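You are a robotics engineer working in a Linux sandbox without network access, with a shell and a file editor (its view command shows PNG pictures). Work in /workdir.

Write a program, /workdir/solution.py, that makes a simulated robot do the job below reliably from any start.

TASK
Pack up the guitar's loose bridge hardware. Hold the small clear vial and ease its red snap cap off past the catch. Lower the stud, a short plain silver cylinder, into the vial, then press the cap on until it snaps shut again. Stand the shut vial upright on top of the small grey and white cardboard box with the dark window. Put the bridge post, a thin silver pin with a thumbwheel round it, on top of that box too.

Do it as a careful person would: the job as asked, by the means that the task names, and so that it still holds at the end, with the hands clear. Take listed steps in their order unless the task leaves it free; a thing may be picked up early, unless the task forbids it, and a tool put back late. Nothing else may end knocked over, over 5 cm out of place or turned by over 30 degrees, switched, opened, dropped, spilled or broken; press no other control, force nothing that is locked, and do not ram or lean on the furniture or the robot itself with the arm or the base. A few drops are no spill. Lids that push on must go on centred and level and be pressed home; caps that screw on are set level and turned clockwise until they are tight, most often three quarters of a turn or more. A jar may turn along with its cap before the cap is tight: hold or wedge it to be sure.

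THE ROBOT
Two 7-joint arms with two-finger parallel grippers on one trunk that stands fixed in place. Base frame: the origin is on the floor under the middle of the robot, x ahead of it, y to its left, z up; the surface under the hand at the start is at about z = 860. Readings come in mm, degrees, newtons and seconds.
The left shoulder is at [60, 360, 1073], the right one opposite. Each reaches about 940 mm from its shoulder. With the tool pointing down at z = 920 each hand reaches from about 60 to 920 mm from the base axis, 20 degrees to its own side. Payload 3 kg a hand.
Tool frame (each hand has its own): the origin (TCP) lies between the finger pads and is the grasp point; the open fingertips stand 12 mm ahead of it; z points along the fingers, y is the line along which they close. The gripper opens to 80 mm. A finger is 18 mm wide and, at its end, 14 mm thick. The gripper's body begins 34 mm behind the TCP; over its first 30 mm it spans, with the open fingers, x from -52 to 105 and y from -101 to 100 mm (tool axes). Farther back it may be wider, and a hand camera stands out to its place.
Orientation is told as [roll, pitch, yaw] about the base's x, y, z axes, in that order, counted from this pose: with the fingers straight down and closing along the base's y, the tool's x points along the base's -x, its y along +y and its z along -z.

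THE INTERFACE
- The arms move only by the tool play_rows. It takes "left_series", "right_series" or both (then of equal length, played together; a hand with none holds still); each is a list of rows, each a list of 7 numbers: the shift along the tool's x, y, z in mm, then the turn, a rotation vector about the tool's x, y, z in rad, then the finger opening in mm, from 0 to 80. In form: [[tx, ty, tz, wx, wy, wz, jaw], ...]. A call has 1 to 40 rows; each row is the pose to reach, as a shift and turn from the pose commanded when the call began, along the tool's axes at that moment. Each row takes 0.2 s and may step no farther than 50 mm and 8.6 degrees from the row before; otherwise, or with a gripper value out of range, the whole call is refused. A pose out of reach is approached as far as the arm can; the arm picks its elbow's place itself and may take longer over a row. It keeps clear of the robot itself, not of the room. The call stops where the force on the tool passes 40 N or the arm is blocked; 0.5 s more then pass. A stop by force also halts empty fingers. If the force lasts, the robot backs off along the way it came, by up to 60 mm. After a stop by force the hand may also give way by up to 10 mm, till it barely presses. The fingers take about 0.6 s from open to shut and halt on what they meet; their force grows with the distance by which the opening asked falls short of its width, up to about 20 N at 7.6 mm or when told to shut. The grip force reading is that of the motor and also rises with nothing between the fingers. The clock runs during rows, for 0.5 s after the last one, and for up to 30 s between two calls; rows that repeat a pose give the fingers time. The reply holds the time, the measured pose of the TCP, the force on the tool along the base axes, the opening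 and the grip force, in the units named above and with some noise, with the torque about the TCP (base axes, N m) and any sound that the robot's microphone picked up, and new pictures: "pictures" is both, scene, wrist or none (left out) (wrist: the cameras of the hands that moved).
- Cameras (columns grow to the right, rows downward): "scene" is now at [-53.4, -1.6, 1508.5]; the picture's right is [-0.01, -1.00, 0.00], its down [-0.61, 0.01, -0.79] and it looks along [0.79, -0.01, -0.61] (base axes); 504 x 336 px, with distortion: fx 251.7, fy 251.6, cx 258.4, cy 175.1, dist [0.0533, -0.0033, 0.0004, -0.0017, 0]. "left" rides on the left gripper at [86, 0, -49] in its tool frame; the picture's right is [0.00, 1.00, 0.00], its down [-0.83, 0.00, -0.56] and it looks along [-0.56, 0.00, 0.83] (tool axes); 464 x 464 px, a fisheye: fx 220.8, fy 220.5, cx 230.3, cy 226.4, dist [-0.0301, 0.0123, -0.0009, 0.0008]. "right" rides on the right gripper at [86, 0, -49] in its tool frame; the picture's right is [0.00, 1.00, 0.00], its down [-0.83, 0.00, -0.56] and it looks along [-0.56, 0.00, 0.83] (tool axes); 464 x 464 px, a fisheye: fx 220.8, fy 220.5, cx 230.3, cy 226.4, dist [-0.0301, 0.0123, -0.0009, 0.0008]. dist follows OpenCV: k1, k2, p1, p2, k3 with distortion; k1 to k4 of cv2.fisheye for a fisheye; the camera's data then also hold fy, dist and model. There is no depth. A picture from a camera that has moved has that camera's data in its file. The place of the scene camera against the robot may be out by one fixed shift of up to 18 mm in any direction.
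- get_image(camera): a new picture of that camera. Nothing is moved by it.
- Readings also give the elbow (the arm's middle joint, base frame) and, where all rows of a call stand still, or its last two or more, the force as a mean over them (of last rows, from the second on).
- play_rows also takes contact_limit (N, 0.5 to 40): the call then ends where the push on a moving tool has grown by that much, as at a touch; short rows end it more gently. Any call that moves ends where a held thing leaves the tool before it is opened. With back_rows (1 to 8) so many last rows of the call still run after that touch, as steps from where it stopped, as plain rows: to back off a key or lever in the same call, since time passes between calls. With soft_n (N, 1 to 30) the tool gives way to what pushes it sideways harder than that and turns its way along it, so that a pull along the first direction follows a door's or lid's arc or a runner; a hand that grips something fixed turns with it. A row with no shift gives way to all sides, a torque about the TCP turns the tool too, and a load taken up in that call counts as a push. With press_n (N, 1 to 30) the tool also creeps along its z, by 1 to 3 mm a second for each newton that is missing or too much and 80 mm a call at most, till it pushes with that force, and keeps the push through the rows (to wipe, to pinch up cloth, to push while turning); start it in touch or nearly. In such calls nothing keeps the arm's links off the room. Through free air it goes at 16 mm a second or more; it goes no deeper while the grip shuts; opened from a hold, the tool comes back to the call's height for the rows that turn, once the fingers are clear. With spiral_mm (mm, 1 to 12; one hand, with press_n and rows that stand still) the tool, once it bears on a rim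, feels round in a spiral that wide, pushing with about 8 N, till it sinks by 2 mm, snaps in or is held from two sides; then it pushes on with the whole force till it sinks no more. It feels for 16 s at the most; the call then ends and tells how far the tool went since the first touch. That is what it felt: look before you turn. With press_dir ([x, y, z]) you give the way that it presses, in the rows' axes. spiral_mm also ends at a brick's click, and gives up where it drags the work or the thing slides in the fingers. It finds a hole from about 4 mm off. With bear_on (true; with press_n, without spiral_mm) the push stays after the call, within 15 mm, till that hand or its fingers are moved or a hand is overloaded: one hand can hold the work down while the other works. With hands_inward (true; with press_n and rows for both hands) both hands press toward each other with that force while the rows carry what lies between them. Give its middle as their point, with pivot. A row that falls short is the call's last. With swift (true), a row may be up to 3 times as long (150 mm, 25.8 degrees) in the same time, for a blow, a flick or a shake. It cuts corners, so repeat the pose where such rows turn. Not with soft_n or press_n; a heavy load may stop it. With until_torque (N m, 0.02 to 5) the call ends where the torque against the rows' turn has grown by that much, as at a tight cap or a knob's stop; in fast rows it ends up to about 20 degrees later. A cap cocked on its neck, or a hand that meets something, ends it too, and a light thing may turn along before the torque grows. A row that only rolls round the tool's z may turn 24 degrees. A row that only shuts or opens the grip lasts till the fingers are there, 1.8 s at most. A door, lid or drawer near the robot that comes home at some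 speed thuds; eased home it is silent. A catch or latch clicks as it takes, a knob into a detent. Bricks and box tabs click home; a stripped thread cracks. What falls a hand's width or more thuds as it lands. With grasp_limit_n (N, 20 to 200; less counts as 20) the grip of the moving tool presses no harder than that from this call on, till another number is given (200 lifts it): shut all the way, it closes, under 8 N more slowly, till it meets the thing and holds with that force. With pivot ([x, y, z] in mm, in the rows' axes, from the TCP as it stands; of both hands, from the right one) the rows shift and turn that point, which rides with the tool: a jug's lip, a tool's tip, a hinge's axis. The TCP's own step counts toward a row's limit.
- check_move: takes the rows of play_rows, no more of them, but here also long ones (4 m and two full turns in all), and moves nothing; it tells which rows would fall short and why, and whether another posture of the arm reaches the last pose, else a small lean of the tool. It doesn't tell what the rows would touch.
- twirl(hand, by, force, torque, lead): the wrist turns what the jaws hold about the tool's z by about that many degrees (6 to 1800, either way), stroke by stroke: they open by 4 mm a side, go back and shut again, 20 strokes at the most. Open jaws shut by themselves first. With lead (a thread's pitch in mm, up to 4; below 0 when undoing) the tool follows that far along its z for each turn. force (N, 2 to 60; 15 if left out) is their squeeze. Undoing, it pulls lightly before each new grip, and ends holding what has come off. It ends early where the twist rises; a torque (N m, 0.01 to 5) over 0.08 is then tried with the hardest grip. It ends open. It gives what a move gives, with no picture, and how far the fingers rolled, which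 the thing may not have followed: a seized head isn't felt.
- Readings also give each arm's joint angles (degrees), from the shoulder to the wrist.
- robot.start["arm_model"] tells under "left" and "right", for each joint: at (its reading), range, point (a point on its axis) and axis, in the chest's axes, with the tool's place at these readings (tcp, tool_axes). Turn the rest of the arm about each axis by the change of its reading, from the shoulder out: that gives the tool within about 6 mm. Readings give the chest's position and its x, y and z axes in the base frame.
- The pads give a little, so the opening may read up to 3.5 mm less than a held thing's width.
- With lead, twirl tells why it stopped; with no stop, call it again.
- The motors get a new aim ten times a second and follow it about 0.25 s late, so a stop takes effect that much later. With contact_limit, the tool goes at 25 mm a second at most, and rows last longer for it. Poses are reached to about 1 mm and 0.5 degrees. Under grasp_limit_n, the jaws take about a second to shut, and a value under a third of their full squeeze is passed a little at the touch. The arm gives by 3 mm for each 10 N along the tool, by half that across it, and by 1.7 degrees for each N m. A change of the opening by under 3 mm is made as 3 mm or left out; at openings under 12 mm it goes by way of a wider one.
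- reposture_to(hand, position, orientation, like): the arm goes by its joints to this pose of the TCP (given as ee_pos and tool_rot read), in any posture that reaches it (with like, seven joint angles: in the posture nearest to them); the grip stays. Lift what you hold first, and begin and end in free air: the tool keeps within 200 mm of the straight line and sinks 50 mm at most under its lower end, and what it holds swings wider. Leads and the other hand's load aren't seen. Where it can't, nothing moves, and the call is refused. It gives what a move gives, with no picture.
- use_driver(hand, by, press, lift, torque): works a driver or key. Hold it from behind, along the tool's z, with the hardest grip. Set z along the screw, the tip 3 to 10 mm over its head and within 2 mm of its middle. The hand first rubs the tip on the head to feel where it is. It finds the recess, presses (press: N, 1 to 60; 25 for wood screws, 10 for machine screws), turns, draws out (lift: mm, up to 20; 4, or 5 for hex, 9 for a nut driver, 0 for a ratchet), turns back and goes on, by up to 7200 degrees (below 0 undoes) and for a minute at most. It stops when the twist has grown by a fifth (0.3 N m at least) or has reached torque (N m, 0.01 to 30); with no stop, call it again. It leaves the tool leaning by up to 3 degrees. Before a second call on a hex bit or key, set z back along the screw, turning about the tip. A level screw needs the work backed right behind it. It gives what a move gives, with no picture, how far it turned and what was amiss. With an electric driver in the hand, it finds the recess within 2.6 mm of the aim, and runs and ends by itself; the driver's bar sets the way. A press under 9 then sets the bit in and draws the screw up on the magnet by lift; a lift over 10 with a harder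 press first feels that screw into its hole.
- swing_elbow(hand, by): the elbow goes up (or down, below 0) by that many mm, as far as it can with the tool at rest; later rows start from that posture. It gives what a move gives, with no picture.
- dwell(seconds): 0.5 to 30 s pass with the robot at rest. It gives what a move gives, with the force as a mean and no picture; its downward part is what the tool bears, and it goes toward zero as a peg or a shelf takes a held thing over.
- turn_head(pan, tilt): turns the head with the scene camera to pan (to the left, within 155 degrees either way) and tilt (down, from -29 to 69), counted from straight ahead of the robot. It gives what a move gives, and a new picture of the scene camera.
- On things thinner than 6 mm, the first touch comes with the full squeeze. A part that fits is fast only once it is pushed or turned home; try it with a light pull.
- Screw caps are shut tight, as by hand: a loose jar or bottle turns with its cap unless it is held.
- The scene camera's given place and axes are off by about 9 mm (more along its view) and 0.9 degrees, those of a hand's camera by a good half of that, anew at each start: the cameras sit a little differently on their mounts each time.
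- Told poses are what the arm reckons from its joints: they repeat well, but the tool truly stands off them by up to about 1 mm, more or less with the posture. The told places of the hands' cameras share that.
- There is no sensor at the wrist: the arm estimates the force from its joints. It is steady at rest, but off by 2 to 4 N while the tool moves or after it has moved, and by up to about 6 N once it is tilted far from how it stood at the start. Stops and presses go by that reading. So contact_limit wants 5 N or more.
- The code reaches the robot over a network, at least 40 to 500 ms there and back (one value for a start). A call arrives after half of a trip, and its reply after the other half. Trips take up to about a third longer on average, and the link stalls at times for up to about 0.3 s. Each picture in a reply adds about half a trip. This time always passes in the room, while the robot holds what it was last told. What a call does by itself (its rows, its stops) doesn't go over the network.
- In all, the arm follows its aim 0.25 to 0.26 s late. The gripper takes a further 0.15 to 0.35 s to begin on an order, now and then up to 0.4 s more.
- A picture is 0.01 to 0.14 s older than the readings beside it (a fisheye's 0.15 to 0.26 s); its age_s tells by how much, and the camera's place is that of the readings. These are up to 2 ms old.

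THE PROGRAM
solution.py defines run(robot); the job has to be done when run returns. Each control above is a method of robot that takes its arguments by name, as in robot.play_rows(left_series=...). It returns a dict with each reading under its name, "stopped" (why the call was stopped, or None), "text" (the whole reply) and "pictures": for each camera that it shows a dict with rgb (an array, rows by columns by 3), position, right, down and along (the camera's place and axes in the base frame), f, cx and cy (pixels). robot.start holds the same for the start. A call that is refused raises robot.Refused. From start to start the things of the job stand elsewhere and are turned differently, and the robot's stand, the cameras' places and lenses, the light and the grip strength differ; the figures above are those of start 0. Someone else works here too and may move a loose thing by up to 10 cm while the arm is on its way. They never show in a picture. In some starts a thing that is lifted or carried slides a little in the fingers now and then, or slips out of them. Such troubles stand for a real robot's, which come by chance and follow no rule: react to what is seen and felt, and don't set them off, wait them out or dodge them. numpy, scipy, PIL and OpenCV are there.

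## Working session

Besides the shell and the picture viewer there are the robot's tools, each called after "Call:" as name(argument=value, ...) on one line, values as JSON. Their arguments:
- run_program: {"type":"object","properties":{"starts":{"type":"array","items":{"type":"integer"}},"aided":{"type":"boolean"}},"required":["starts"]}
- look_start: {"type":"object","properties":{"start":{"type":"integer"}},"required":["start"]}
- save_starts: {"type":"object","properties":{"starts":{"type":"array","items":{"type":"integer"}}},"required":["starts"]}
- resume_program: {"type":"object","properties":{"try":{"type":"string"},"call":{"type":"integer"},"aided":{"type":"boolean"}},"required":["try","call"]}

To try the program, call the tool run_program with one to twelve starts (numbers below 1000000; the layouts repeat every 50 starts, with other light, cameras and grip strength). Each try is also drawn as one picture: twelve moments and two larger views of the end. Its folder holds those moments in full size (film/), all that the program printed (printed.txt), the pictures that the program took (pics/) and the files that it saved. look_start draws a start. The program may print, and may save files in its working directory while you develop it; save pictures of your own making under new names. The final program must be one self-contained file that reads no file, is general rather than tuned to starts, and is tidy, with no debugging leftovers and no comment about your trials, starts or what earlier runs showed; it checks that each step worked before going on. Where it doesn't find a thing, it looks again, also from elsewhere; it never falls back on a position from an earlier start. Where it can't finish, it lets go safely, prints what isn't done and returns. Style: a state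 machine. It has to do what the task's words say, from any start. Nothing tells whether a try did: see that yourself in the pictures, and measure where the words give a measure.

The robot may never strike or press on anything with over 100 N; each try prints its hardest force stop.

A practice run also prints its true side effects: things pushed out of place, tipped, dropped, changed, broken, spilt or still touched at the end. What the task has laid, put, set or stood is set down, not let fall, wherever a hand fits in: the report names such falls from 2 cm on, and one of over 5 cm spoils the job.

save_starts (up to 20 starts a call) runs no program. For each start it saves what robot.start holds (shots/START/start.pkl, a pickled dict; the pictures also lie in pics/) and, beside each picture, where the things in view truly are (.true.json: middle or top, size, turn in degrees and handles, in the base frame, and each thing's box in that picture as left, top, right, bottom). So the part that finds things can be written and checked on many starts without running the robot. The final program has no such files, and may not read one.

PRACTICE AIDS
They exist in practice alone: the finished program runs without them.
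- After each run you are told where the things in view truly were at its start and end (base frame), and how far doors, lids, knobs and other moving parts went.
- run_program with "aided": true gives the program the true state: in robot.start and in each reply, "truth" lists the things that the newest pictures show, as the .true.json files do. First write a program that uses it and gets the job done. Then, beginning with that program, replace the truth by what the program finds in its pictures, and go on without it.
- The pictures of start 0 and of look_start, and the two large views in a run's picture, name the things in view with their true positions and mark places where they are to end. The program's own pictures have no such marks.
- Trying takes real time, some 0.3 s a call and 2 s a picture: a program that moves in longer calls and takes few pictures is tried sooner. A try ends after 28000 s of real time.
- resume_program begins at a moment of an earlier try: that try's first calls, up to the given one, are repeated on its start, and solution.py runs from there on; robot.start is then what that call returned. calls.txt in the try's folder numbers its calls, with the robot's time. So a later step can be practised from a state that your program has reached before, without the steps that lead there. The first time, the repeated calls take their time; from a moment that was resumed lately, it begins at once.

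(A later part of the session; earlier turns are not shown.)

Call:
run_program(starts=[3,4,5,6,7,8])

```text
start 3: the program ran to its end; ended at 259 s after 165 calls; force stops 0; side effects: none; picture: runs/020_start3/film.png
truly, at the start (base frame, mm): fret wire vial middle [500.0, 100.0, 878.0], turned -90.0 degrees; tailpiece stud middle [797.0, -210.0, 868.0], turned -90.0 degrees; bridge box middle [748.0, -262.0, 876.0], turned -68.0 degrees; bridge post middle [409.0, 160.0, 867.0], turned 121.0 degrees; red vial cap middle [500.0, 100.0, 902.0], turned -90.0 degrees; unfinished guitar body middle [548.0, -340.0, 899.0], turned -95.0 degrees; body routing template middle [471.0, -238.0, 868.0], turned -90.0 degrees; green pencil middle [609.0, -467.0, 925.0], turned 121.0 degrees; maple headstock veneer middle [695.0, 380.0, 861.0], turned -93.0 degrees; caliper slider middle [684.0, 11.0, 867.0], slid to -0.0 (shut 0.0, open 110.0); black humbucker pickup middle [820.0, 220.0, 869.0], turned -69.0 degrees; box flap middle [723.0, -203.0, 877.0], turned to -0.0 degrees (shut 0.0, open 150.0); drill chuck key middle [732.0, -350.0, 869.0], turned -180.0 degrees; vernier caliper middle [662.0, -42.0, 866.0], turned -106.0 degrees; small yellow screwdriver middle [743.0, -366.0, 866.0], turned 43.0 degrees; glue brush middle [800.0, 421.0, 867.0], turned -77.0 degrees
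truly, at the end (base frame, mm): fret wire vial middle [762.0, -299.0, 911.0], turned 90.0 degrees; tailpiece stud middle [760.0, -299.0, 904.0], turned 92.0 degrees; bridge box middle [748.0, -262.0, 876.0], turned -68.0 degrees; bridge post middle [739.0, -238.0, 900.0], turned -68.0 degrees; test box toggle switch middle [703.0, -130.0, 908.0], turned to 32.0 degrees (shut 32.0, open -32.0); box flap middle [724.0, -203.0, 877.0], turned to 0.0 degrees (shut 0.0, open 150.0); test box level knob middle [752.0, -78.0, 903.0], turned to 0.0 degrees (shut 0.0, open 270.0); pickup test box middle [739.0, -103.0, 880.0], turned -122.0 degrees; red vial cap middle [762.0, -299.0, 935.0], turned 89.0 degrees; vernier caliper middle [662.0, -42.0, 866.0], turned -106.0 degrees; cavity cover template middle [645.0, -50.0, 862.0], turned -90.0 degrees; caliper slider middle [684.0, 11.0, 867.0], slid to -0.0 (shut 0.0, open 110.0); drill chuck key middle [732.0, -350.0, 869.0], turned -180.0 degrees; small yellow screwdriver middle [743.0, -366.0, 866.0], turned 43.0 degrees; amber screwdriver middle [764.0, -370.0, 868.0], turned 53.0 degrees; unfinished guitar body middle [548.0, -340.0, 899.0], turned -95.0 degrees
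truly, parts that move: caliper slider slides from 0 (shut) to 110 (open) mm: -0 at the start, -0 to -0 on the way, -0 at the end; box flap turns from 0 (shut) to 150 (open) degrees: -0 at the start, -0 to -0 on the way, 0 at the end; middle bench drawer slides from 0 (shut) to 340 (open) mm: 0 at the start, 0 to 0 on the way, 0 at the end; test box level knob turns from 0 (shut) to 270 (open) degrees: 0 at the start, 0 to 0 on the way, 0 at the end; test box toggle switch turns from 32 (shut) to -32 (open) degrees: 32 at the start, 32 to 32 on the way, 32 at the end; notebook cover turns from 0 (shut) to 175 (open) degrees: -0 at the start, -0 to -0 on the way, -0 at the end; right bench drawer slides from 0 (shut) to 340 (open) mm: 62 at the start, 62 to 62 on the way, 62 at the end
The job is done.

start 4: the program ran to its end; ended at 300 s after 188 calls; force stops 0; side effects: none; picture: runs/020_start4/film.png
truly, at the start (base frame, mm): fret wire vial middle [500.0, 100.0, 878.0], turned -90.0 degrees; tailpiece stud middle [797.0, -210.0, 868.0], turned -90.0 degrees; bridge box middle [748.0, -262.0, 876.0], turned -68.0 degrees; bridge post middle [537.0, 123.0, 867.0], turned 122.0 degrees; red vial cap middle [500.0, 100.0, 902.0], turned -90.0 degrees; body routing template middle [470.0, -238.0, 868.0], turned -90.0 degrees; unfinished guitar body middle [548.0, -340.0, 899.0], turned -95.0 degrees; box flap middle [723.0, -203.0, 877.0], turned to -0.0 degrees (shut 0.0, open 150.0); cavity cover template middle [645.0, -50.0, 862.0], turned -90.0 degrees; green pencil middle [609.0, -467.0, 925.0], turned 121.0 degrees; vernier caliper middle [662.0, -42.0, 866.0], turned -106.0 degrees; test box level knob middle [752.0, -78.0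, 903.0], turned to 0.0 degrees (shut 0.0, open 270.0); pickup test box middle [739.0, -103.0, 880.0], turned -122.0 degrees; drill chuck key middle [732.0, -351.0, 869.0], turned -180.0 degrees; caliper slider middle [684.0, 11.0, 867.0], slid to -0.0 (shut 0.0, open 110.0); maple headstock veneer middle [695.0, 380.0, 861.0], turned -93.0 degrees
truly, at the end (base frame, mm): fret wire vial middle [764.0, -298.0, 911.0], turned 59.0 degrees; tailpiece stud middle [763.0, -298.0, 904.0], turned 83.0 degrees; bridge box middle [748.0, -262.0, 876.0], turned -68.0 degrees; bridge post middle [733.0, -225.0, 897.0], turned 110.0 degrees; test box toggle switch middle [703.0, -130.0, 908.0], turned to 32.0 degrees (shut 32.0, open -32.0); box flap middle [723.0, -203.0, 877.0], turned to 0.0 degrees (shut 0.0, open 150.0); test box level knob middle [752.0, -78.0, 903.0], turned to 0.0 degrees (shut 0.0, open 270.0); pickup test box middle [739.0, -103.0, 880.0], turned -122.0 degrees; red vial cap middle [764.0, -298.0, 935.0], turned 59.0 degrees; vernier caliper middle [662.0, -42.0, 866.0], turned -106.0 degrees; cavity cover template middle [645.0, -50.0, 862.0], turned -90.0 degrees; caliper slider middle [684.0, 11.0, 867.0], slid to -0.0 (shut 0.0, open 110.0); drill chuck key middle [732.0, -351.0, 869.0], turned -180.0 degrees; small yellow screwdriver middle [743.0, -367.0, 866.0], turned 43.0 degrees; amber screwdriver middle [764.0, -371.0, 868.0], turned 53.0 degrees; unfinished guitar body middle [548.0, -340.0, 899.0], turned -95.0 degrees
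truly, parts that move: box flap turns from 0 (shut) to 150 (open) degrees: -0 at the start, -0 to -0 on the way, 0 at the end; test box level knob turns from 0 (shut) to 270 (open) degrees: 0 at the start, 0 to 0 on the way, 0 at the end; caliper slider slides from 0 (shut) to 110 (open) mm: -0 at the start, -0 to -0 on the way, -0 at the end; middle bench drawer slides from 0 (shut) to 340 (open) mm: 0 at the start, 0 to 0 on the way, 0 at the end; test box toggle switch turns from 32 (shut) to -32 (open) degrees: 32 at the start, 32 to 32 on the way, 32 at the end; notebook cover turns from 0 (shut) to 175 (open) degrees: -0 at the start, -0 to -0 on the way, -0 at the end; right bench drawer slides from 0 (shut) to 340 (open) mm: 62 at the start, 62 to 62 on the way, 62 at the end
take_post: the fingers didn't get round the post
The job is done.

start 5: the program ran to its end; ended at 1759 s after 927 calls; force stops 0; side effects: fret vial is still touched; picture: runs/020_start5/film.png
truly, at the start (base frame, mm): fret wire vial middle [500.0, 50.0, 878.0], turned -90.0 degrees; tailpiece stud middle [797.0, -260.0, 868.0], turned -90.0 degrees; bridge box middle [748.0, -312.0, 876.0], turned -68.0 degrees; bridge post middle [373.0, 117.0, 867.0], turned -47.0 degrees; red vial cap middle [500.0, 50.0, 902.0], turned -90.0 degrees; body routing template middle [471.0, -288.0, 868.0], turned -90.0 degrees; unfinished guitar body middle [548.0, -390.0, 899.0], turned -95.0 degrees; maple headstock veneer middle [695.0, 330.0, 861.0], turned -93.0 degrees; black humbucker pickup middle [820.0, 170.0, 869.0], turned -69.0 degrees; caliper slider middle [684.0, -39.0, 867.0], slid to -0.0 (shut 0.0, open 110.0); green pencil middle [609.0, -517.0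, 925.0], turned 121.0 degrees; glue brush middle [800.0, 371.0, 867.0], turned -77.0 degrees; vernier caliper middle [662.0, -92.0, 866.0], turned -106.0 degrees; cavity cover template middle [645.0, -100.0, 862.0], turned -90.0 degrees; box flap middle [723.0, -253.0, 877.0], turned to -0.0 degrees (shut 0.0, open 150.0); cream humbucker pickup middle [895.0, 170.0, 869.0], turned -103.0 degrees
truly, at the end (base frame, mm): fret wire vial middle [530.0, 171.0, 1009.0], turned 161.0 degrees; tailpiece stud middle [531.0, 172.0, 1002.0], turned 155.0 degrees; bridge box middle [748.0, -312.0, 876.0], turned -68.0 degrees; bridge post middle [373.0, 117.0, 867.0], turned -47.0 degrees; red vial cap middle [561.0, 69.0, 866.0], turned 121.0 degrees; caliper slider middle [684.0, -39.0, 867.0], slid to -0.0 (shut 0.0, open 110.0); vernier caliper middle [662.0, -92.0, 866.0], turned -106.0 degrees; cavity cover template middle [645.0, -100.0, 862.0], turned -90.0 degrees; maple headstock veneer middle [695.0, 330.0, 861.0], turned -93.0 degrees; test box level knob middle [752.0, -128.0, 903.0], turned to 0.0 degrees (shut 0.0, open 270.0); black humbucker pickup middle [820.0, 170.0, 869.0], turned -69.0 degrees; middle bench drawer middle [553.0, 350.0, 731.0], slid to 0.0 (shut 0.0, open 340.0); pickup test box middle [739.0, -153.0, 880.0], turned -122.0 degrees; glue brush middle [800.0, 371.0, 867.0], turned -77.0 degrees; cream humbucker pickup middle [895.0, 170.0, 869.0], turned -103.0 degrees; box flap middle [723.0, -253.0, 877.0], turned to -0.0 degrees (shut 0.0, open 150.0)
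truly, parts that move: caliper slider slides from 0 (shut) to 110 (open) mm: -0 at the start, -0 to -0 on the way, -0 at the end; box flap turns from 0 (shut) to 150 (open) degrees: -0 at the start, -0 to -0 on the way, -0 at the end; middle bench drawer slides from 0 (shut) to 340 (open) mm: 0 at the start, 0 to 0 on the way, 0 at the end; test box level knob turns from 0 (shut) to 270 (open) degrees: 0 at the start, 0 to 0 on the way, 0 at the end; test box toggle switch turns from 32 (shut) to -32 (open) degrees: 32 at the start, 32 to 32 on the way, 32 at the end; ceiling spotlight switch turns from -28 (shut) to 28 (open) degrees: 28 at the start, 28 to 28 on the way, 28 at the end; bench lamp switch turns from -28 (shut) to 28 (open) degrees: 28 at the start, 28 to 28 on the way, 28 at the end
insert_stud: the stud missed the vial
shut_vial: the cap slipped out of the right hand
set_aside: the cap slipped out of the right hand
shut_vial: the cap slipped out of the right hand
shut_vial: the cap missed the vial
shut_vial: the cap missed the vial
shut_vial: the cap missed the vial
shut_vial: the cap missed the vial
shut_vial: the cap missed the vial
shut_vial: the cap missed the vial
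shut_vial: the cap slipped out of the right hand
shut_vial: the cap missed the vial
shut_vial: the cap missed the vial
shut_vial: the cap missed the vial
set_aside: the cap slipped out of the right hand
set_aside: the cap slipped out of the right hand
shut_vial: the cap missed the vial
shut_vial: the cap missed the vial
shut_vial: the cap missed the vial
shut_vial: the cap missed the vial
shut_vial: the cap missed the vial
shut_vial: the cap missed the vial
shut_vial: the cap slipped out of the right hand
shut_vial: the cap slipped out of the right hand
take_back: the cap isn't on the vial
shut_vial: the cap missed the vial
shut_vial: the cap missed the vial
shut_vial: the cap missed the vial
shut_vial: the cap missed the vial
shut_vial: the cap missed the vial
give_up: the cap slipped out of the right hand
Not done: shut the vial, stand the vial on the box, put the post on the box

start 6: the program ran to its end; ended at 311 s after 184 calls; force stops 0; side effects: none; picture: runs/020_start6/film.png
truly, at the start (base frame, mm): fret wire vial middle [500.0, 100.0, 878.0], turned -90.0 degrees; tailpiece stud middle [797.0, -210.0, 868.0], turned -90.0 degrees; bridge box middle [748.0, -262.0, 876.0], turned -68.0 degrees; bridge post middle [433.0, 407.0, 867.0], turned 81.0 degrees; body routing template middle [470.0, -238.0, 868.0], turned -90.0 degrees; unfinished guitar body middle [548.0, -340.0, 899.0], turned -95.0 degrees; red vial cap middle [500.0, 100.0, 902.0], turned -90.0 degrees; box flap middle [723.0, -203.0, 877.0], turned to -0.0 degrees (shut 0.0, open 150.0); cavity cover template middle [645.0, -50.0, 862.0], turned -90.0 degrees; test box level knob middle [752.0, -78.0, 903.0], turned to 0.0 degrees (shut 0.0, open 270.0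); pickup test box middle [739.0, -103.0, 880.0], turned -122.0 degrees; vernier caliper middle [662.0, -42.0, 866.0], turned -106.0 degrees; black humbucker pickup middle [820.0, 220.0, 869.0], turned -69.0 degrees; green pencil middle [609.0, -467.0, 925.0], turned 121.0 degrees; caliper slider middle [684.0, 11.0, 867.0], slid to -0.0 (shut 0.0, open 110.0); maple headstock veneer middle [695.0, 380.0, 861.0], turned -93.0 degrees
truly, at the end (base frame, mm): fret wire vial middle [763.0, -298.0, 911.0], turned 90.0 degrees; tailpiece stud middle [762.0, -298.0, 904.0], turned 95.0 degrees; bridge box middle [748.0, -262.0, 876.0], turned -68.0 degrees; bridge post middle [737.0, -238.0, 900.0], turned -71.0 degrees; test box toggle switch middle [703.0, -130.0, 908.0], turned to 32.0 degrees (shut 32.0, open -32.0); box flap middle [723.0, -203.0, 877.0], turned to 0.0 degrees (shut 0.0, open 150.0); test box level knob middle [752.0, -78.0, 903.0], turned to 0.0 degrees (shut 0.0, open 270.0); pickup test box middle [739.0, -103.0, 880.0], turned -122.0 degrees; red vial cap middle [763.0, -298.0, 935.0], turned 89.0 degrees; vernier caliper middle [662.0, -42.0, 866.0], turned -106.0 degrees; cavity cover template middle [645.0, -50.0, 862.0], turned -90.0 degrees; caliper slider middle [684.0, 11.0, 867.0], slid to -0.0 (shut 0.0, open 110.0); drill chuck key middle [732.0, -351.0, 869.0], turned -180.0 degrees; amber screwdriver middle [764.0, -371.0, 868.0], turned 53.0 degrees; unfinished guitar body middle [548.0, -340.0, 899.0], turned -95.0 degrees; long steel ruler middle [922.0, -314.0, 886.0], turned -107.0 degrees
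truly, parts that move: box flap turns from 0 (shut) to 150 (open) degrees: -0 at the start, -0 to -0 on the way, 0 at the end; test box level knob turns from 0 (shut) to 270 (open) degrees: 0 at the start, 0 to 0 on the way, 0 at the end; caliper slider slides from 0 (shut) to 110 (open) mm: -0 at the start, -0 to -0 on the way, -0 at the end; middle bench drawer slides from 0 (shut) to 340 (open) mm: 0 at the start, 0 to 0 on the way, 0 at the end; test box toggle switch turns from 32 (shut) to -32 (open) degrees: 32 at the start, 32 to 32 on the way, 32 at the end; notebook cover turns from 0 (shut) to 175 (open) degrees: -0 at the start, -0 to -0 on the way, -0 at the end; right bench drawer slides from 0 (shut) to 340 (open) mm: 62 at the start, 62 to 62 on the way, 62 at the end
The job is done.

start 7: the program ran to its end; ended at 297 s after 171 calls; force stops 0; side effects: none; picture: runs/020_start7/film.png
truly, at the start (base frame, mm): fret wire vial middle [500.0, 100.0, 878.0], turned -90.0 degrees; tailpiece stud middle [797.0, -210.0, 868.0], turned -90.0 degrees; bridge box middle [748.0, -262.0, 876.0], turned -68.0 degrees; bridge post middle [505.0, 236.0, 867.0], turned 14.0 degrees; red vial cap middle [500.0, 100.0, 902.0], turned -90.0 degrees; unfinished guitar body middle [548.0, -340.0, 899.0], turned -95.0 degrees; green pencil middle [609.0, -467.0, 925.0], turned 121.0 degrees; caliper slider middle [684.0, 11.0, 867.0], slid to -0.0 (shut 0.0, open 110.0); vernier caliper middle [662.0, -42.0, 866.0], turned -106.0 degrees; cavity cover template middle [645.0, -50.0, 862.0], turned -90.0 degrees; drill chuck key middle [732.0, -351.0, 869.0], turned -180.0 degrees; small yellow screwdriver middle [743.0, -367.0,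 866.0], turned 43.0 degrees; box flap middle [723.0, -203.0, 877.0], turned to -0.0 degrees (shut 0.0, open 150.0); amber screwdriver middle [764.0, -371.0, 868.0], turned 53.0 degrees; body routing template middle [470.0, -238.0, 868.0], turned -90.0 degrees; black centre punch middle [756.0, -424.0, 865.0], turned -123.0 degrees
truly, at the end (base frame, mm): fret wire vial middle [761.0, -298.0, 911.0], turned 71.0 degrees; tailpiece stud middle [761.0, -297.0, 904.0], turned 87.0 degrees; bridge box middle [748.0, -262.0, 876.0], turned -68.0 degrees; bridge post middle [731.0, -223.0, 900.0], turned 105.0 degrees; test box toggle switch middle [703.0, -130.0, 908.0], turned to 32.0 degrees (shut 32.0, open -32.0); box flap middle [723.0, -203.0, 877.0], turned to -0.0 degrees (shut 0.0, open 150.0); test box level knob middle [752.0, -78.0, 903.0], turned to 0.0 degrees (shut 0.0, open 270.0); pickup test box middle [739.0, -103.0, 880.0], turned -122.0 degrees; red vial cap middle [761.0, -298.0, 935.0], turned 60.0 degrees; vernier caliper middle [662.0, -42.0, 866.0], turned -106.0 degrees; cavity cover template middle [645.0, -50.0, 862.0], turned -90.0 degrees; caliper slider middle [684.0, 11.0, 867.0], slid to -0.0 (shut 0.0, open 110.0); drill chuck key middle [732.0, -351.0, 869.0], turned -180.0 degrees; small yellow screwdriver middle [743.0, -367.0, 866.0], turned 43.0 degrees; amber screwdriver middle [764.0, -371.0, 868.0], turned 53.0 degrees; unfinished guitar body middle [548.0, -340.0, 899.0], turned -95.0 degrees
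truly, parts that move: caliper slider slides from 0 (shut) to 110 (open) mm: -0 at the start, -0 to -0 on the way, -0 at the end; box flap turns from 0 (shut) to 150 (open) degrees: -0 at the start, -0 to -0 on the way, -0 at the end; middle bench drawer slides from 0 (shut) to 340 (open) mm: 0 at the start, 0 to 0 on the way, 0 at the end; test box level knob turns from 0 (shut) to 270 (open) degrees: 0 at the start, 0 to 0 on the way, 0 at the end; test box toggle switch turns from 32 (shut) to -32 (open) degrees: 32 at the start, 32 to 32 on the way, 32 at the end; bench lamp switch turns from -28 (shut) to 28 (open) degrees: 28 at the start, 28 to 28 on the way, 28 at the end; ceiling spotlight switch turns from -28 (shut) to 28 (open) degrees: 28 at the start, 28 to 28 on the way, 28 at the end; notebook cover turns from 0 (shut) to 175 (open) degrees: -0 at the start, -0 to -0 on the way, -0 at the end
The job is done.

start 8: the program ran to its end; ended at 298 s after 179 calls; force stops 0; side effects: none; picture: runs/020_start8/film.png
truly, at the start (base frame, mm): fret wire vial middle [500.0, 50.0, 878.0], turned -90.0 degrees; tailpiece stud middle [797.0, -260.0, 868.0], turned -90.0 degrees; bridge box middle [748.0, -312.0, 876.0], turned -68.0 degrees; bridge post middle [462.0, 355.0, 867.0], turned -48.0 degrees; body routing template middle [470.0, -288.0, 868.0], turned -90.0 degrees; unfinished guitar body middle [548.0, -390.0, 899.0], turned -95.0 degrees; cavity cover template middle [645.0, -100.0, 862.0], turned -90.0 degrees; box flap middle [723.0, -253.0, 877.0], turned to -0.0 degrees (shut 0.0, open 150.0); red vial cap middle [500.0, 50.0, 902.0], turned -90.0 degrees; vernier caliper middle [662.0, -92.0, 866.0],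 turned -106.0 degrees; black humbucker pickup middle [820.0, 170.0, 869.0], turned -69.0 degrees; test box level knob middle [752.0, -128.0, 903.0], turned to 0.0 degrees (shut 0.0, open 270.0); pickup test box middle [739.0, -153.0, 880.0], turned -122.0 degrees; green pencil middle [609.0, -517.0, 925.0], turned 121.0 degrees; maple headstock veneer middle [695.0, 330.0, 861.0], turned -93.0 degrees; caliper slider middle [684.0, -39.0, 867.0], slid to -0.0 (shut 0.0, open 110.0)
truly, at the end (base frame, mm): fret wire vial middle [761.0, -348.0, 911.0], turned 89.0 degrees; tailpiece stud middle [760.0, -348.0, 904.0], turned 97.0 degrees; bridge box middle [748.0, -312.0, 876.0], turned -68.0 degrees; bridge post middle [731.0, -276.0, 900.0], turned 117.0 degrees; test box toggle switch middle [703.0, -180.0, 908.0], turned to 32.0 degrees (shut 32.0, open -32.0); box flap middle [723.0, -253.0, 877.0], turned to -0.0 degrees (shut 0.0, open 150.0); test box level knob middle [752.0, -128.0, 903.0], turned to 0.0 degrees (shut 0.0, open 270.0); pickup test box middle [739.0, -153.0, 880.0], turned -122.0 degrees; red vial cap middle [761.0, -348.0, 935.0], turned 90.0 degrees; vernier caliper middle [662.0, -92.0, 866.0], turned -106.0 degrees; cavity cover template middle [645.0, -100.0, 862.0], turned -90.0 degrees; caliper slider middle [684.0, -39.0, 867.0], slid to -0.0 (shut 0.0, open 110.0); drill chuck key middle [732.0, -401.0, 869.0], turned -180.0 degrees; small yellow screwdriver middle [743.0, -417.0, 866.0], turned 43.0 degrees; amber screwdriver middle [764.0, -421.0, 868.0], turned 53.0 degrees; unfinished guitar body middle [548.0, -390.0, 899.0], turned -95.0 degrees
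truly, parts that move: box flap turns from 0 (shut) to 150 (open) degrees: -0 at the start, -0 to -0 on the way, -0 at the end; test box level knob turns from 0 (shut) to 270 (open) degrees: 0 at the start, 0 to 0 on the way, 0 at the end; caliper slider slides from 0 (shut) to 110 (open) mm: -0 at the start, -0 to -0 on the way, -0 at the end; middle bench drawer slides from 0 (shut) to 340 (open) mm: 0 at the start, 0 to 0 on the way, 0 at the end; test box toggle switch turns from 32 (shut) to -32 (open) degrees: 32 at the start, 32 to 32 on the way, 32 at the end; ceiling spotlight switch turns from -28 (shut) to 28 (open) degrees: 28 at the start, 28 to 28 on the way, 28 at the end; right bench drawer slides from 0 (shut) to 340 (open) mm: 62 at the start, 62 to 62 on the way, 62 at the end; notebook cover turns from 0 (shut) to 175 (open) degrees: -0 at the start, -0 to -0 on the way, -0 at the end
The job is done.
```

```bash
cd /workdir/dev; sed -n '1,200p' ../runs/020_start5/log.txt | grep -vE "look [0-9]+_prepare|spots|ident" | awk '/STATE take_vial/{p=1} /mount_from/{print} p' | sed -E 's/ +/ /g; s/J7 [-0-9.]+//; s/the force on the tool changed.*/touch/' | cut -c1-150 | head -130
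```

```text
 mount_from_fingers [ 86.5 0.7 -46.9]
 mount_from_fingers [ 90.1 2.8 -52.8]
STATE take_vial
 #34 t54 r n8 [ 415.9 61.1 1096.8] [ -0.1 0.2 -155. ] F [-0.9 -0.1 1.8] gap 80.0  
 #35 look 16_take_vial right 
 #36 t57 r n5 [439.5 21.8 972.5] [ 0.2 -0.2 -154.9] F [-0.1 0.7 0.5] gap 80.0  
 #37 look 17_take_vial right 
 #38 t59 r n3 [500.8 51.7 958.3] [ 0. 0. -154.9] F [ 1.7 -0.1 1.6] gap 43.0  
 #39 t61 r n3 [500.5 52.3 946.5] [ 0. 0. -154.9] F [1.6 0. 1.5] gap 43.0  cl 
 #40 look 18_take_vial right 
 #41 t63 r n2 [500.6 52.3 946.7] [ 0. 0. -154.9] F [1.6 0. 1.5] gap 43.0  
 #42 t64 r n2 [501.2 50.9 946.8] [ 0. 0. -154.9] F [2. 0.5 1.4] gap 43.0  
 #43 t65 r n2 [500.4 50.6 945.7] [ 0. 0. -154.9] F [1.2 0.6 0.8] gap 43.0  
 #44 t67 r n2 [500.5 50.4 946.8] [ 0. 0. -154.9] F [1.3 0.5 0.8] gap 43.0  
 #45 t69 r n7 [500.7 50.5 915. ] [ 0. 0. -155.] F [ 1.2 -0.6 0.5] gap 43.0  cl 
 #46 t71 r n4 [500.9 50.5 910.7] [ 0. 0. -154.9] F [ 1.2 -0.5 0.2] gap 43.0  cl 
 straddle vial upright sure [205.1 0. 0. 43. ] True [500.9 50.5 910.7]
 #47 t73 r n3 [500.9 50.5 910.8] [ 0. 0. -154.9] F [ 1.2 -0.6 0.3] gap 23.0  
STATE hand_over
 #48 t75 r n7 [500.4 50.4 986.1] [ 0. 0. -155.] F [-0.2 -0.7 0.5] gap 23.0  
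 #49 t80 r n18 [529.8 170.4 985.4] [ 0. -0.1 90.3] F [ 0.6 -0.5 -0.7] gap 23.0  
 #50 t85 l n20 [ 530.1 399.1 1055.9] [155.3 -89.8 114.7] F [-3.4 -0.8 -3.1] gap 50.0  
 #51 t87 r n6 [ 530. 170.2 1042.4] [ 0. -0.1 90.3] F [-0.1 1.1 0.8] gap 22.8  
 #52 t90 l n6 [ 530.1 230. 1005.4] [150.9 -89.8 119.1] F [-2.7 -0.9 -2.1] gap 50.0  
 #53 t92 l n6 [ 529.4 169.9 1004.9] [151.4 -89.8 118.6] F [-2.3 -0.8 -3.6] gap 50.0  
 #54 t94 l n3 [ 529.5 170. 1004.8] [139.3 -89.8 130.7] F [-1.8 -0.5 -3.6] gap 23.0  
 #55 t96 r n3 [ 529.6 170.3 1042.3] [ 0.1 -0.1 90.3] F [1. 0.8 1.2] gap 43.0  
STATE open_vial
 #56 t97 r n2 [ 529.6 170. 1053.5] [ 0.1 -0.1 90.3] F [1.2 1.1 0.2] gap 43.0  
 #57 look 19_open_vial right 
 cap_top_under 1040.8
 #58 t100 r n3 [ 529.5 170.1 1053.5] [-0.4 0.1 90.3] F [1.5 1.1 0.7] gap 40.0  
 #59 t101 r n2 [ 529.8 171.3 1044.6] [ 0.1 -0.1 90.3] F [0.2 1.2 0.6] gap 40.0  
 #60 t103 r n2 [ 529.7 170.3 1043.4] [ 0.1 -0.1 90.3] F [0.5 1. 0.4] gap 40.0  
 #61 t105 r n3 [ 529.7 170.3 1043.4] [ 0.1 -0.1 90.3] F [0.6 1.1 0.3] gap 22.8  
 #62 t108 r n11 [ 529.7 170.4 1059.6] [ 0.1 -0.1 90.3] F [-0.4 1.1 0. ] gap 22.8  heard: pop
STATE park_cap
 #63 t110 r n2 [ 529.8 170.4 1059.4] [ 0.1 -0.1 90.3] F [-0.3 1.1 -0.1] gap 22.8  
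 #64 t113 r n11 [ 569. 45.6 1060.7] [ 0.1 -0.1 90.3] F [-1.2 0.3 -1. ] gap 22.8  
 #65 look 20_park_cap right 
 free_spot [480. 30. 860.]
 #66 t117 r n12 [479.9 30.2 949.1] [ 0. -0.1 89.8] F [0.7 0.9 0.6] gap 22.8  
 #67 t120 r n13 [480.6 29.6 887. ] [ 0. 0. 89.8] F [-0.4 0.6 -0.6] gap 22.8  cl 
 #68 t124 r n20 [481.1 30. 875.8] [ 0. -0.1 89.8] F [-0.5 0.8 1.3] gap 22.8  cl stopped in row 14 (right hand): touch
 #69 t126 r n1 [481. 30.1 877.2] [ 0. -0.1 89.8] F [-0.7 0.6 1.2] gap 22.8  
 #70 t128 r n3 [481.1 30.1 877.3] [ 0. -0.1 89.8] F [-0.5 0.7 1.3] gap 34.8  
 #71 t129 r n2 [480.5 30.4 907.5] [ 0. -0.1 89.8] F [ 1. -0.5 0.1] gap 34.8  
STATE take_stud
 #72 t130 r n3 [481. 30.3 958. ] [ 0. -0.1 89.7] F [0.6 0.8 0.6] gap 34.8  
 #73 t134 r n11 [ 751.6 -240.1 1071. ] [-0.2 0. 89.9] F [ 0. -0.3 -0.7] gap 34.8  
 #74 look 21_take_stud right 
 #75 t137 r n5 [ 797.2 -191. 957.9] [-0.1 0. 89.9] F [-0.4 -0.3 0. ] gap 34.8  
 #76 look 22_take_stud right 
 #77 t142 r n17 [ 798.3 -261.7 958.5] [ 0. 0.1 -164.3] F [ 1. -1. 0.4] gap 34.8  
 #78 t145 r n9 [ 798.3 -261.6 913.6] [ 0. 0.1 -164.4] F [0.7 0.8 1.2] gap 34.8  cl 
 #79 look 23_take_stud right 
 #80 t147 r n2 [ 796.4 -259.8 914. ] [ 0. 0.1 -164.4] F [0.9 0.2 0.9] gap 34.8  
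 #81 t150 r n7 [ 796.2 -260.1 882.9] [ 0. 0.1 -164.4] F [-0.6 -0.3 0.4] gap 34.8  cl 
 #82 t152 r n4 [ 796.3 -260.2 879.4] [ 0. 0.1 -164.4] F [-0.3 0.2 0.1] gap 34.8  cl 
 straddle stud upright sure [195.6 0. 0. 33. ] True [ 796.3 -260.2 879.4]
 #83 t154 r n3 [ 795.9 -260. 879.7] [ 0. 0.1 -164.4] F [-0.4 0.4 0.7] gap 13.2  
STATE insert_stud
 #84 t156 r n7 [ 796.1 -259.6 952.7] [ 0. 0. -164.4] F [-0.9 0.6 -0.2] gap 13.2  
 #85 t160 r n15 [747.9 -80.8 954.6] [ 0. 0. 143.1] F [-0.5 -1. 0.5] gap 13.0  
 #86 t164 r n17 [570.7 46. 953.9] [ 0.2 0. 90. ] F [-0.6 0.1 1.4] gap 13.0  
 #87 t167 r n9 [ 569.7 45.3 1062. ] [-0.2 0.2 90.1] F [ 1. 0.3 -0.5] gap 13.0  
 #88 t170 r n11 [ 529.5 170.2 1062.2] [-0.2 0.2 90.1] F [ 0.5 -0.5 0. ] gap 13.0  
 #89 t172 r n3 [ 529.7 169.7 1051.4] [-0.2 0.2 90.1] F [1.4 0.3 0.1] gap 13.0  cl 
 #90 t175 r n13 [ 530. 170.4 1045.6] [-0.2 0.2 90.1] F [1.2 0.6 1. ] gap 13.0  cl stopped in row 10 (right hand): touch
 #91 t176 r n1 [ 529.8 170.3 1048.1] [-0.2 0.2 90.1] F [1.1 0.7 0. ] gap 13.0  
 #92 t178 r n1 [ 530. 170.2 1062.2] [-0.2 0.2 90.1] F [0.3 0.2 1.9] gap 13.0  
SETBACK the stud missed the vial
STATE recover
STATE insert_stud
 #93 t179 r n2 [ 530.1 172.8 1061.4] [ 0.2 0. 90.1] F [-0.1 0.6 1.9] gap 13.0  
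 #94 t180 r n2 [ 529.6 174.1 1060.3] [ 0.2 0. 90.1] F [0.6 0.6 2.2] gap 13.0  
 #95 t182 r n2 [ 529.2 173.2 1061. ] [-0.2 0.2 90.1] F [0.1 0.5 2. ] gap 13.0  
 #96 t183 r n3 [ 529.5 173.8 1051.1] [-0.3 0.2 90.1] F [0.1 0.4 3. ] gap 13.0  cl 
 #97 t187 r n14 [ 529.7 172.9 1038.1] [-0.2 0.1 90.1] F [0. 1.8 3.5] gap 13.0  cl 
 #98 t189 r n3 [ 530.1 173.1 1037.9] [-0.3 0.1 90. ] F [0.6 1.4 4.4] gap 22.2  
STATE check_stud
 #99 t191 r n6 [ 528.8 170.8 1097.4] [ 0.3 0.1 90. ] F [0.5 1.3 1.7] gap 22.0  
 #100 t193 r n2 [ 529.8 170.4 1098.3] [-0.1 0.2 90. ] F [0.6 0.8 1. ] gap 22.0  
 #101 t194 r n3 [ 528.7 226. 1098. ] [-0.1 0.3 90. ] F [-0.5 -0.2 0.8] gap 22.0  
 #102 look 24_check_stud right 
 stud_shows True
 #103 t196 r n2 [ 529. 225.6 1098.3] [-0.1 0.2 90. ] F [-0.5 -0.1 1. ] gap 22.0  
 #104 t198 r n6 [ 569.6 45.7 1098.6] [ 0.2 0.2 90.1] F [-1.4 -0.9 1.5] gap 22.0  
STATE take_cap
 #105 t204 l n25 [ 529.7 500.2 1005. ] [154. -89.8 116. ] F [-3.2 -1.3 -2.5] gap 23.0  
 #106 t207 r n6 [479.6 99.6 957.4] [ 0.2 0.2 90.1] F [2.2 0.4 0.7] gap 22.0  
 #107 look 25_take_cap right 
 #108 t209 r n3 [482.2 29.7 957.8] [-0.4 -0.1 90.1] F [ 0.3 -0.2 0.6] gap 43.0  
 #109 t212 r n10 [482.3 29.8 910.3] [-0.4 -0.1 90.1] F [ 0.1 -1. 1.2] gap 43.0  cl 
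 #110 look 26_take_cap right 
 #111 t214 r n2 [481.8 31. 910.5] [ 0.1 -0.2 90.1] F [ 0.7 -0.9 0.9] gap 43.0  
 #112 t217 r n7 [481.4 30.6 879. ] [ 0.1 -0.2 90.1] F [0.2 1.7 1.6] gap 43.0  cl 
 #113 t218 r n4 [481.2 30.4 874.9] [ 0.1 -0.2 90.1] F [0.1 1.4 1.9] gap 43.0  cl 
 straddle cap upright sure [90.1 0. 0. 43. ] True [481.2 30.4 874.9]
 #114 t220 r n3 [481.2 30.4 875. ] [ 0.1 -0.2 90.1] F [0.1 1.3 1.9] gap 22.8  
STATE shut_vial
 #115 t223 r n7 [482.2 30.8 950. ] [ 0.1 -0.2 90.1] F [0.2 0.2 0.8] gap 22.8  
 #116 t226 r n11 [ 570. 45. 1053.7] [ 0.1 -0.2 90.1] F [-0.7 1. 2.1] gap 0.0  heard: thud | stopped in row 11 (right hand): the held thing left the to
SETBACK the cap slipped out of the right hand
STATE recover
 #118 t230 r n3 [ 569.9 45.1 1053.8] [ 0.1 -0.2 90.1] F [-0.7 1.1 2.2] gap 20.0  
STATE take_cap
 #119 t234 r n14 [ 750.3 -360.4 1010.2] [ 0. -0.1 -180. ] F [-0.7 0.5 0. ] gap 79.8  
 #120 look 27_take_cap right 
 #121 t237 r n5 [ 737.3 -228. 1009.5] [ 0.1 -0.1 -168.9] F [-0.8 0.3 1.6] gap 79.8  
 #122 look 28_take_cap right 
 #123 t240 r n5 [ 699.1 -101.2 1010.3] [ -0.1 0.4 -158.2] F [-0.1 0.9 -0.1] gap 79.8  
 #124 look 29_take_cap right 
 #125 t243 r n5 [ 639.1 15.9 1009.5] [ -0.1 -0.2 -146.8] F [0.9 0.6 1.1] gap 79.8  
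 #126 look 30_take_cap right 
 #127 t245 r n5 [ 556.7 119.3 1009.8] [ 0.3 0. -136.3] F [0.3 0.5 2. ] gap 79.8  
 #128 look 31_take_cap right 
 #129 t248 r n5 [ 455. 204.4 1010.5] [ -0.2 -0.2 -124.8] F [-0.8 -0.2 -0.3] gap 79.8  
 #130 look 32_take_cap right 
 #131 t251 r n5 [ 364.5 73.5 1009.6] [ -0.1 0.2 -124.9] F [-0.2 -0.9 0.3] gap 79.8  
 #132 look 33_take_cap right 
 #133 t253 r n5 [ 465.9 -19.2 1010. ] [ 0.1 0.1 -140.1] F [0. 1.1 1.4] gap 79.8  
 #134 look 34_take_cap right 
 #135 t256 r n5 [ 540.4 -135.3 1010.4] [ -0.1 0.1 -155.1] F [ 0.2 -0.6 0.6] gap 79.8  
 #136 look 35_take_cap right 
 changed [(0.61, [514, -120, 868])]
 #137 t268 r n4 [ 450.1 -150.5 958.3] [ 0.4 -0.1 -155.1] F [1.3 0.2 0.6] gap 79.8  
 #138 look 36_take_cap right 
 is_alone False
STATE bring_round
```

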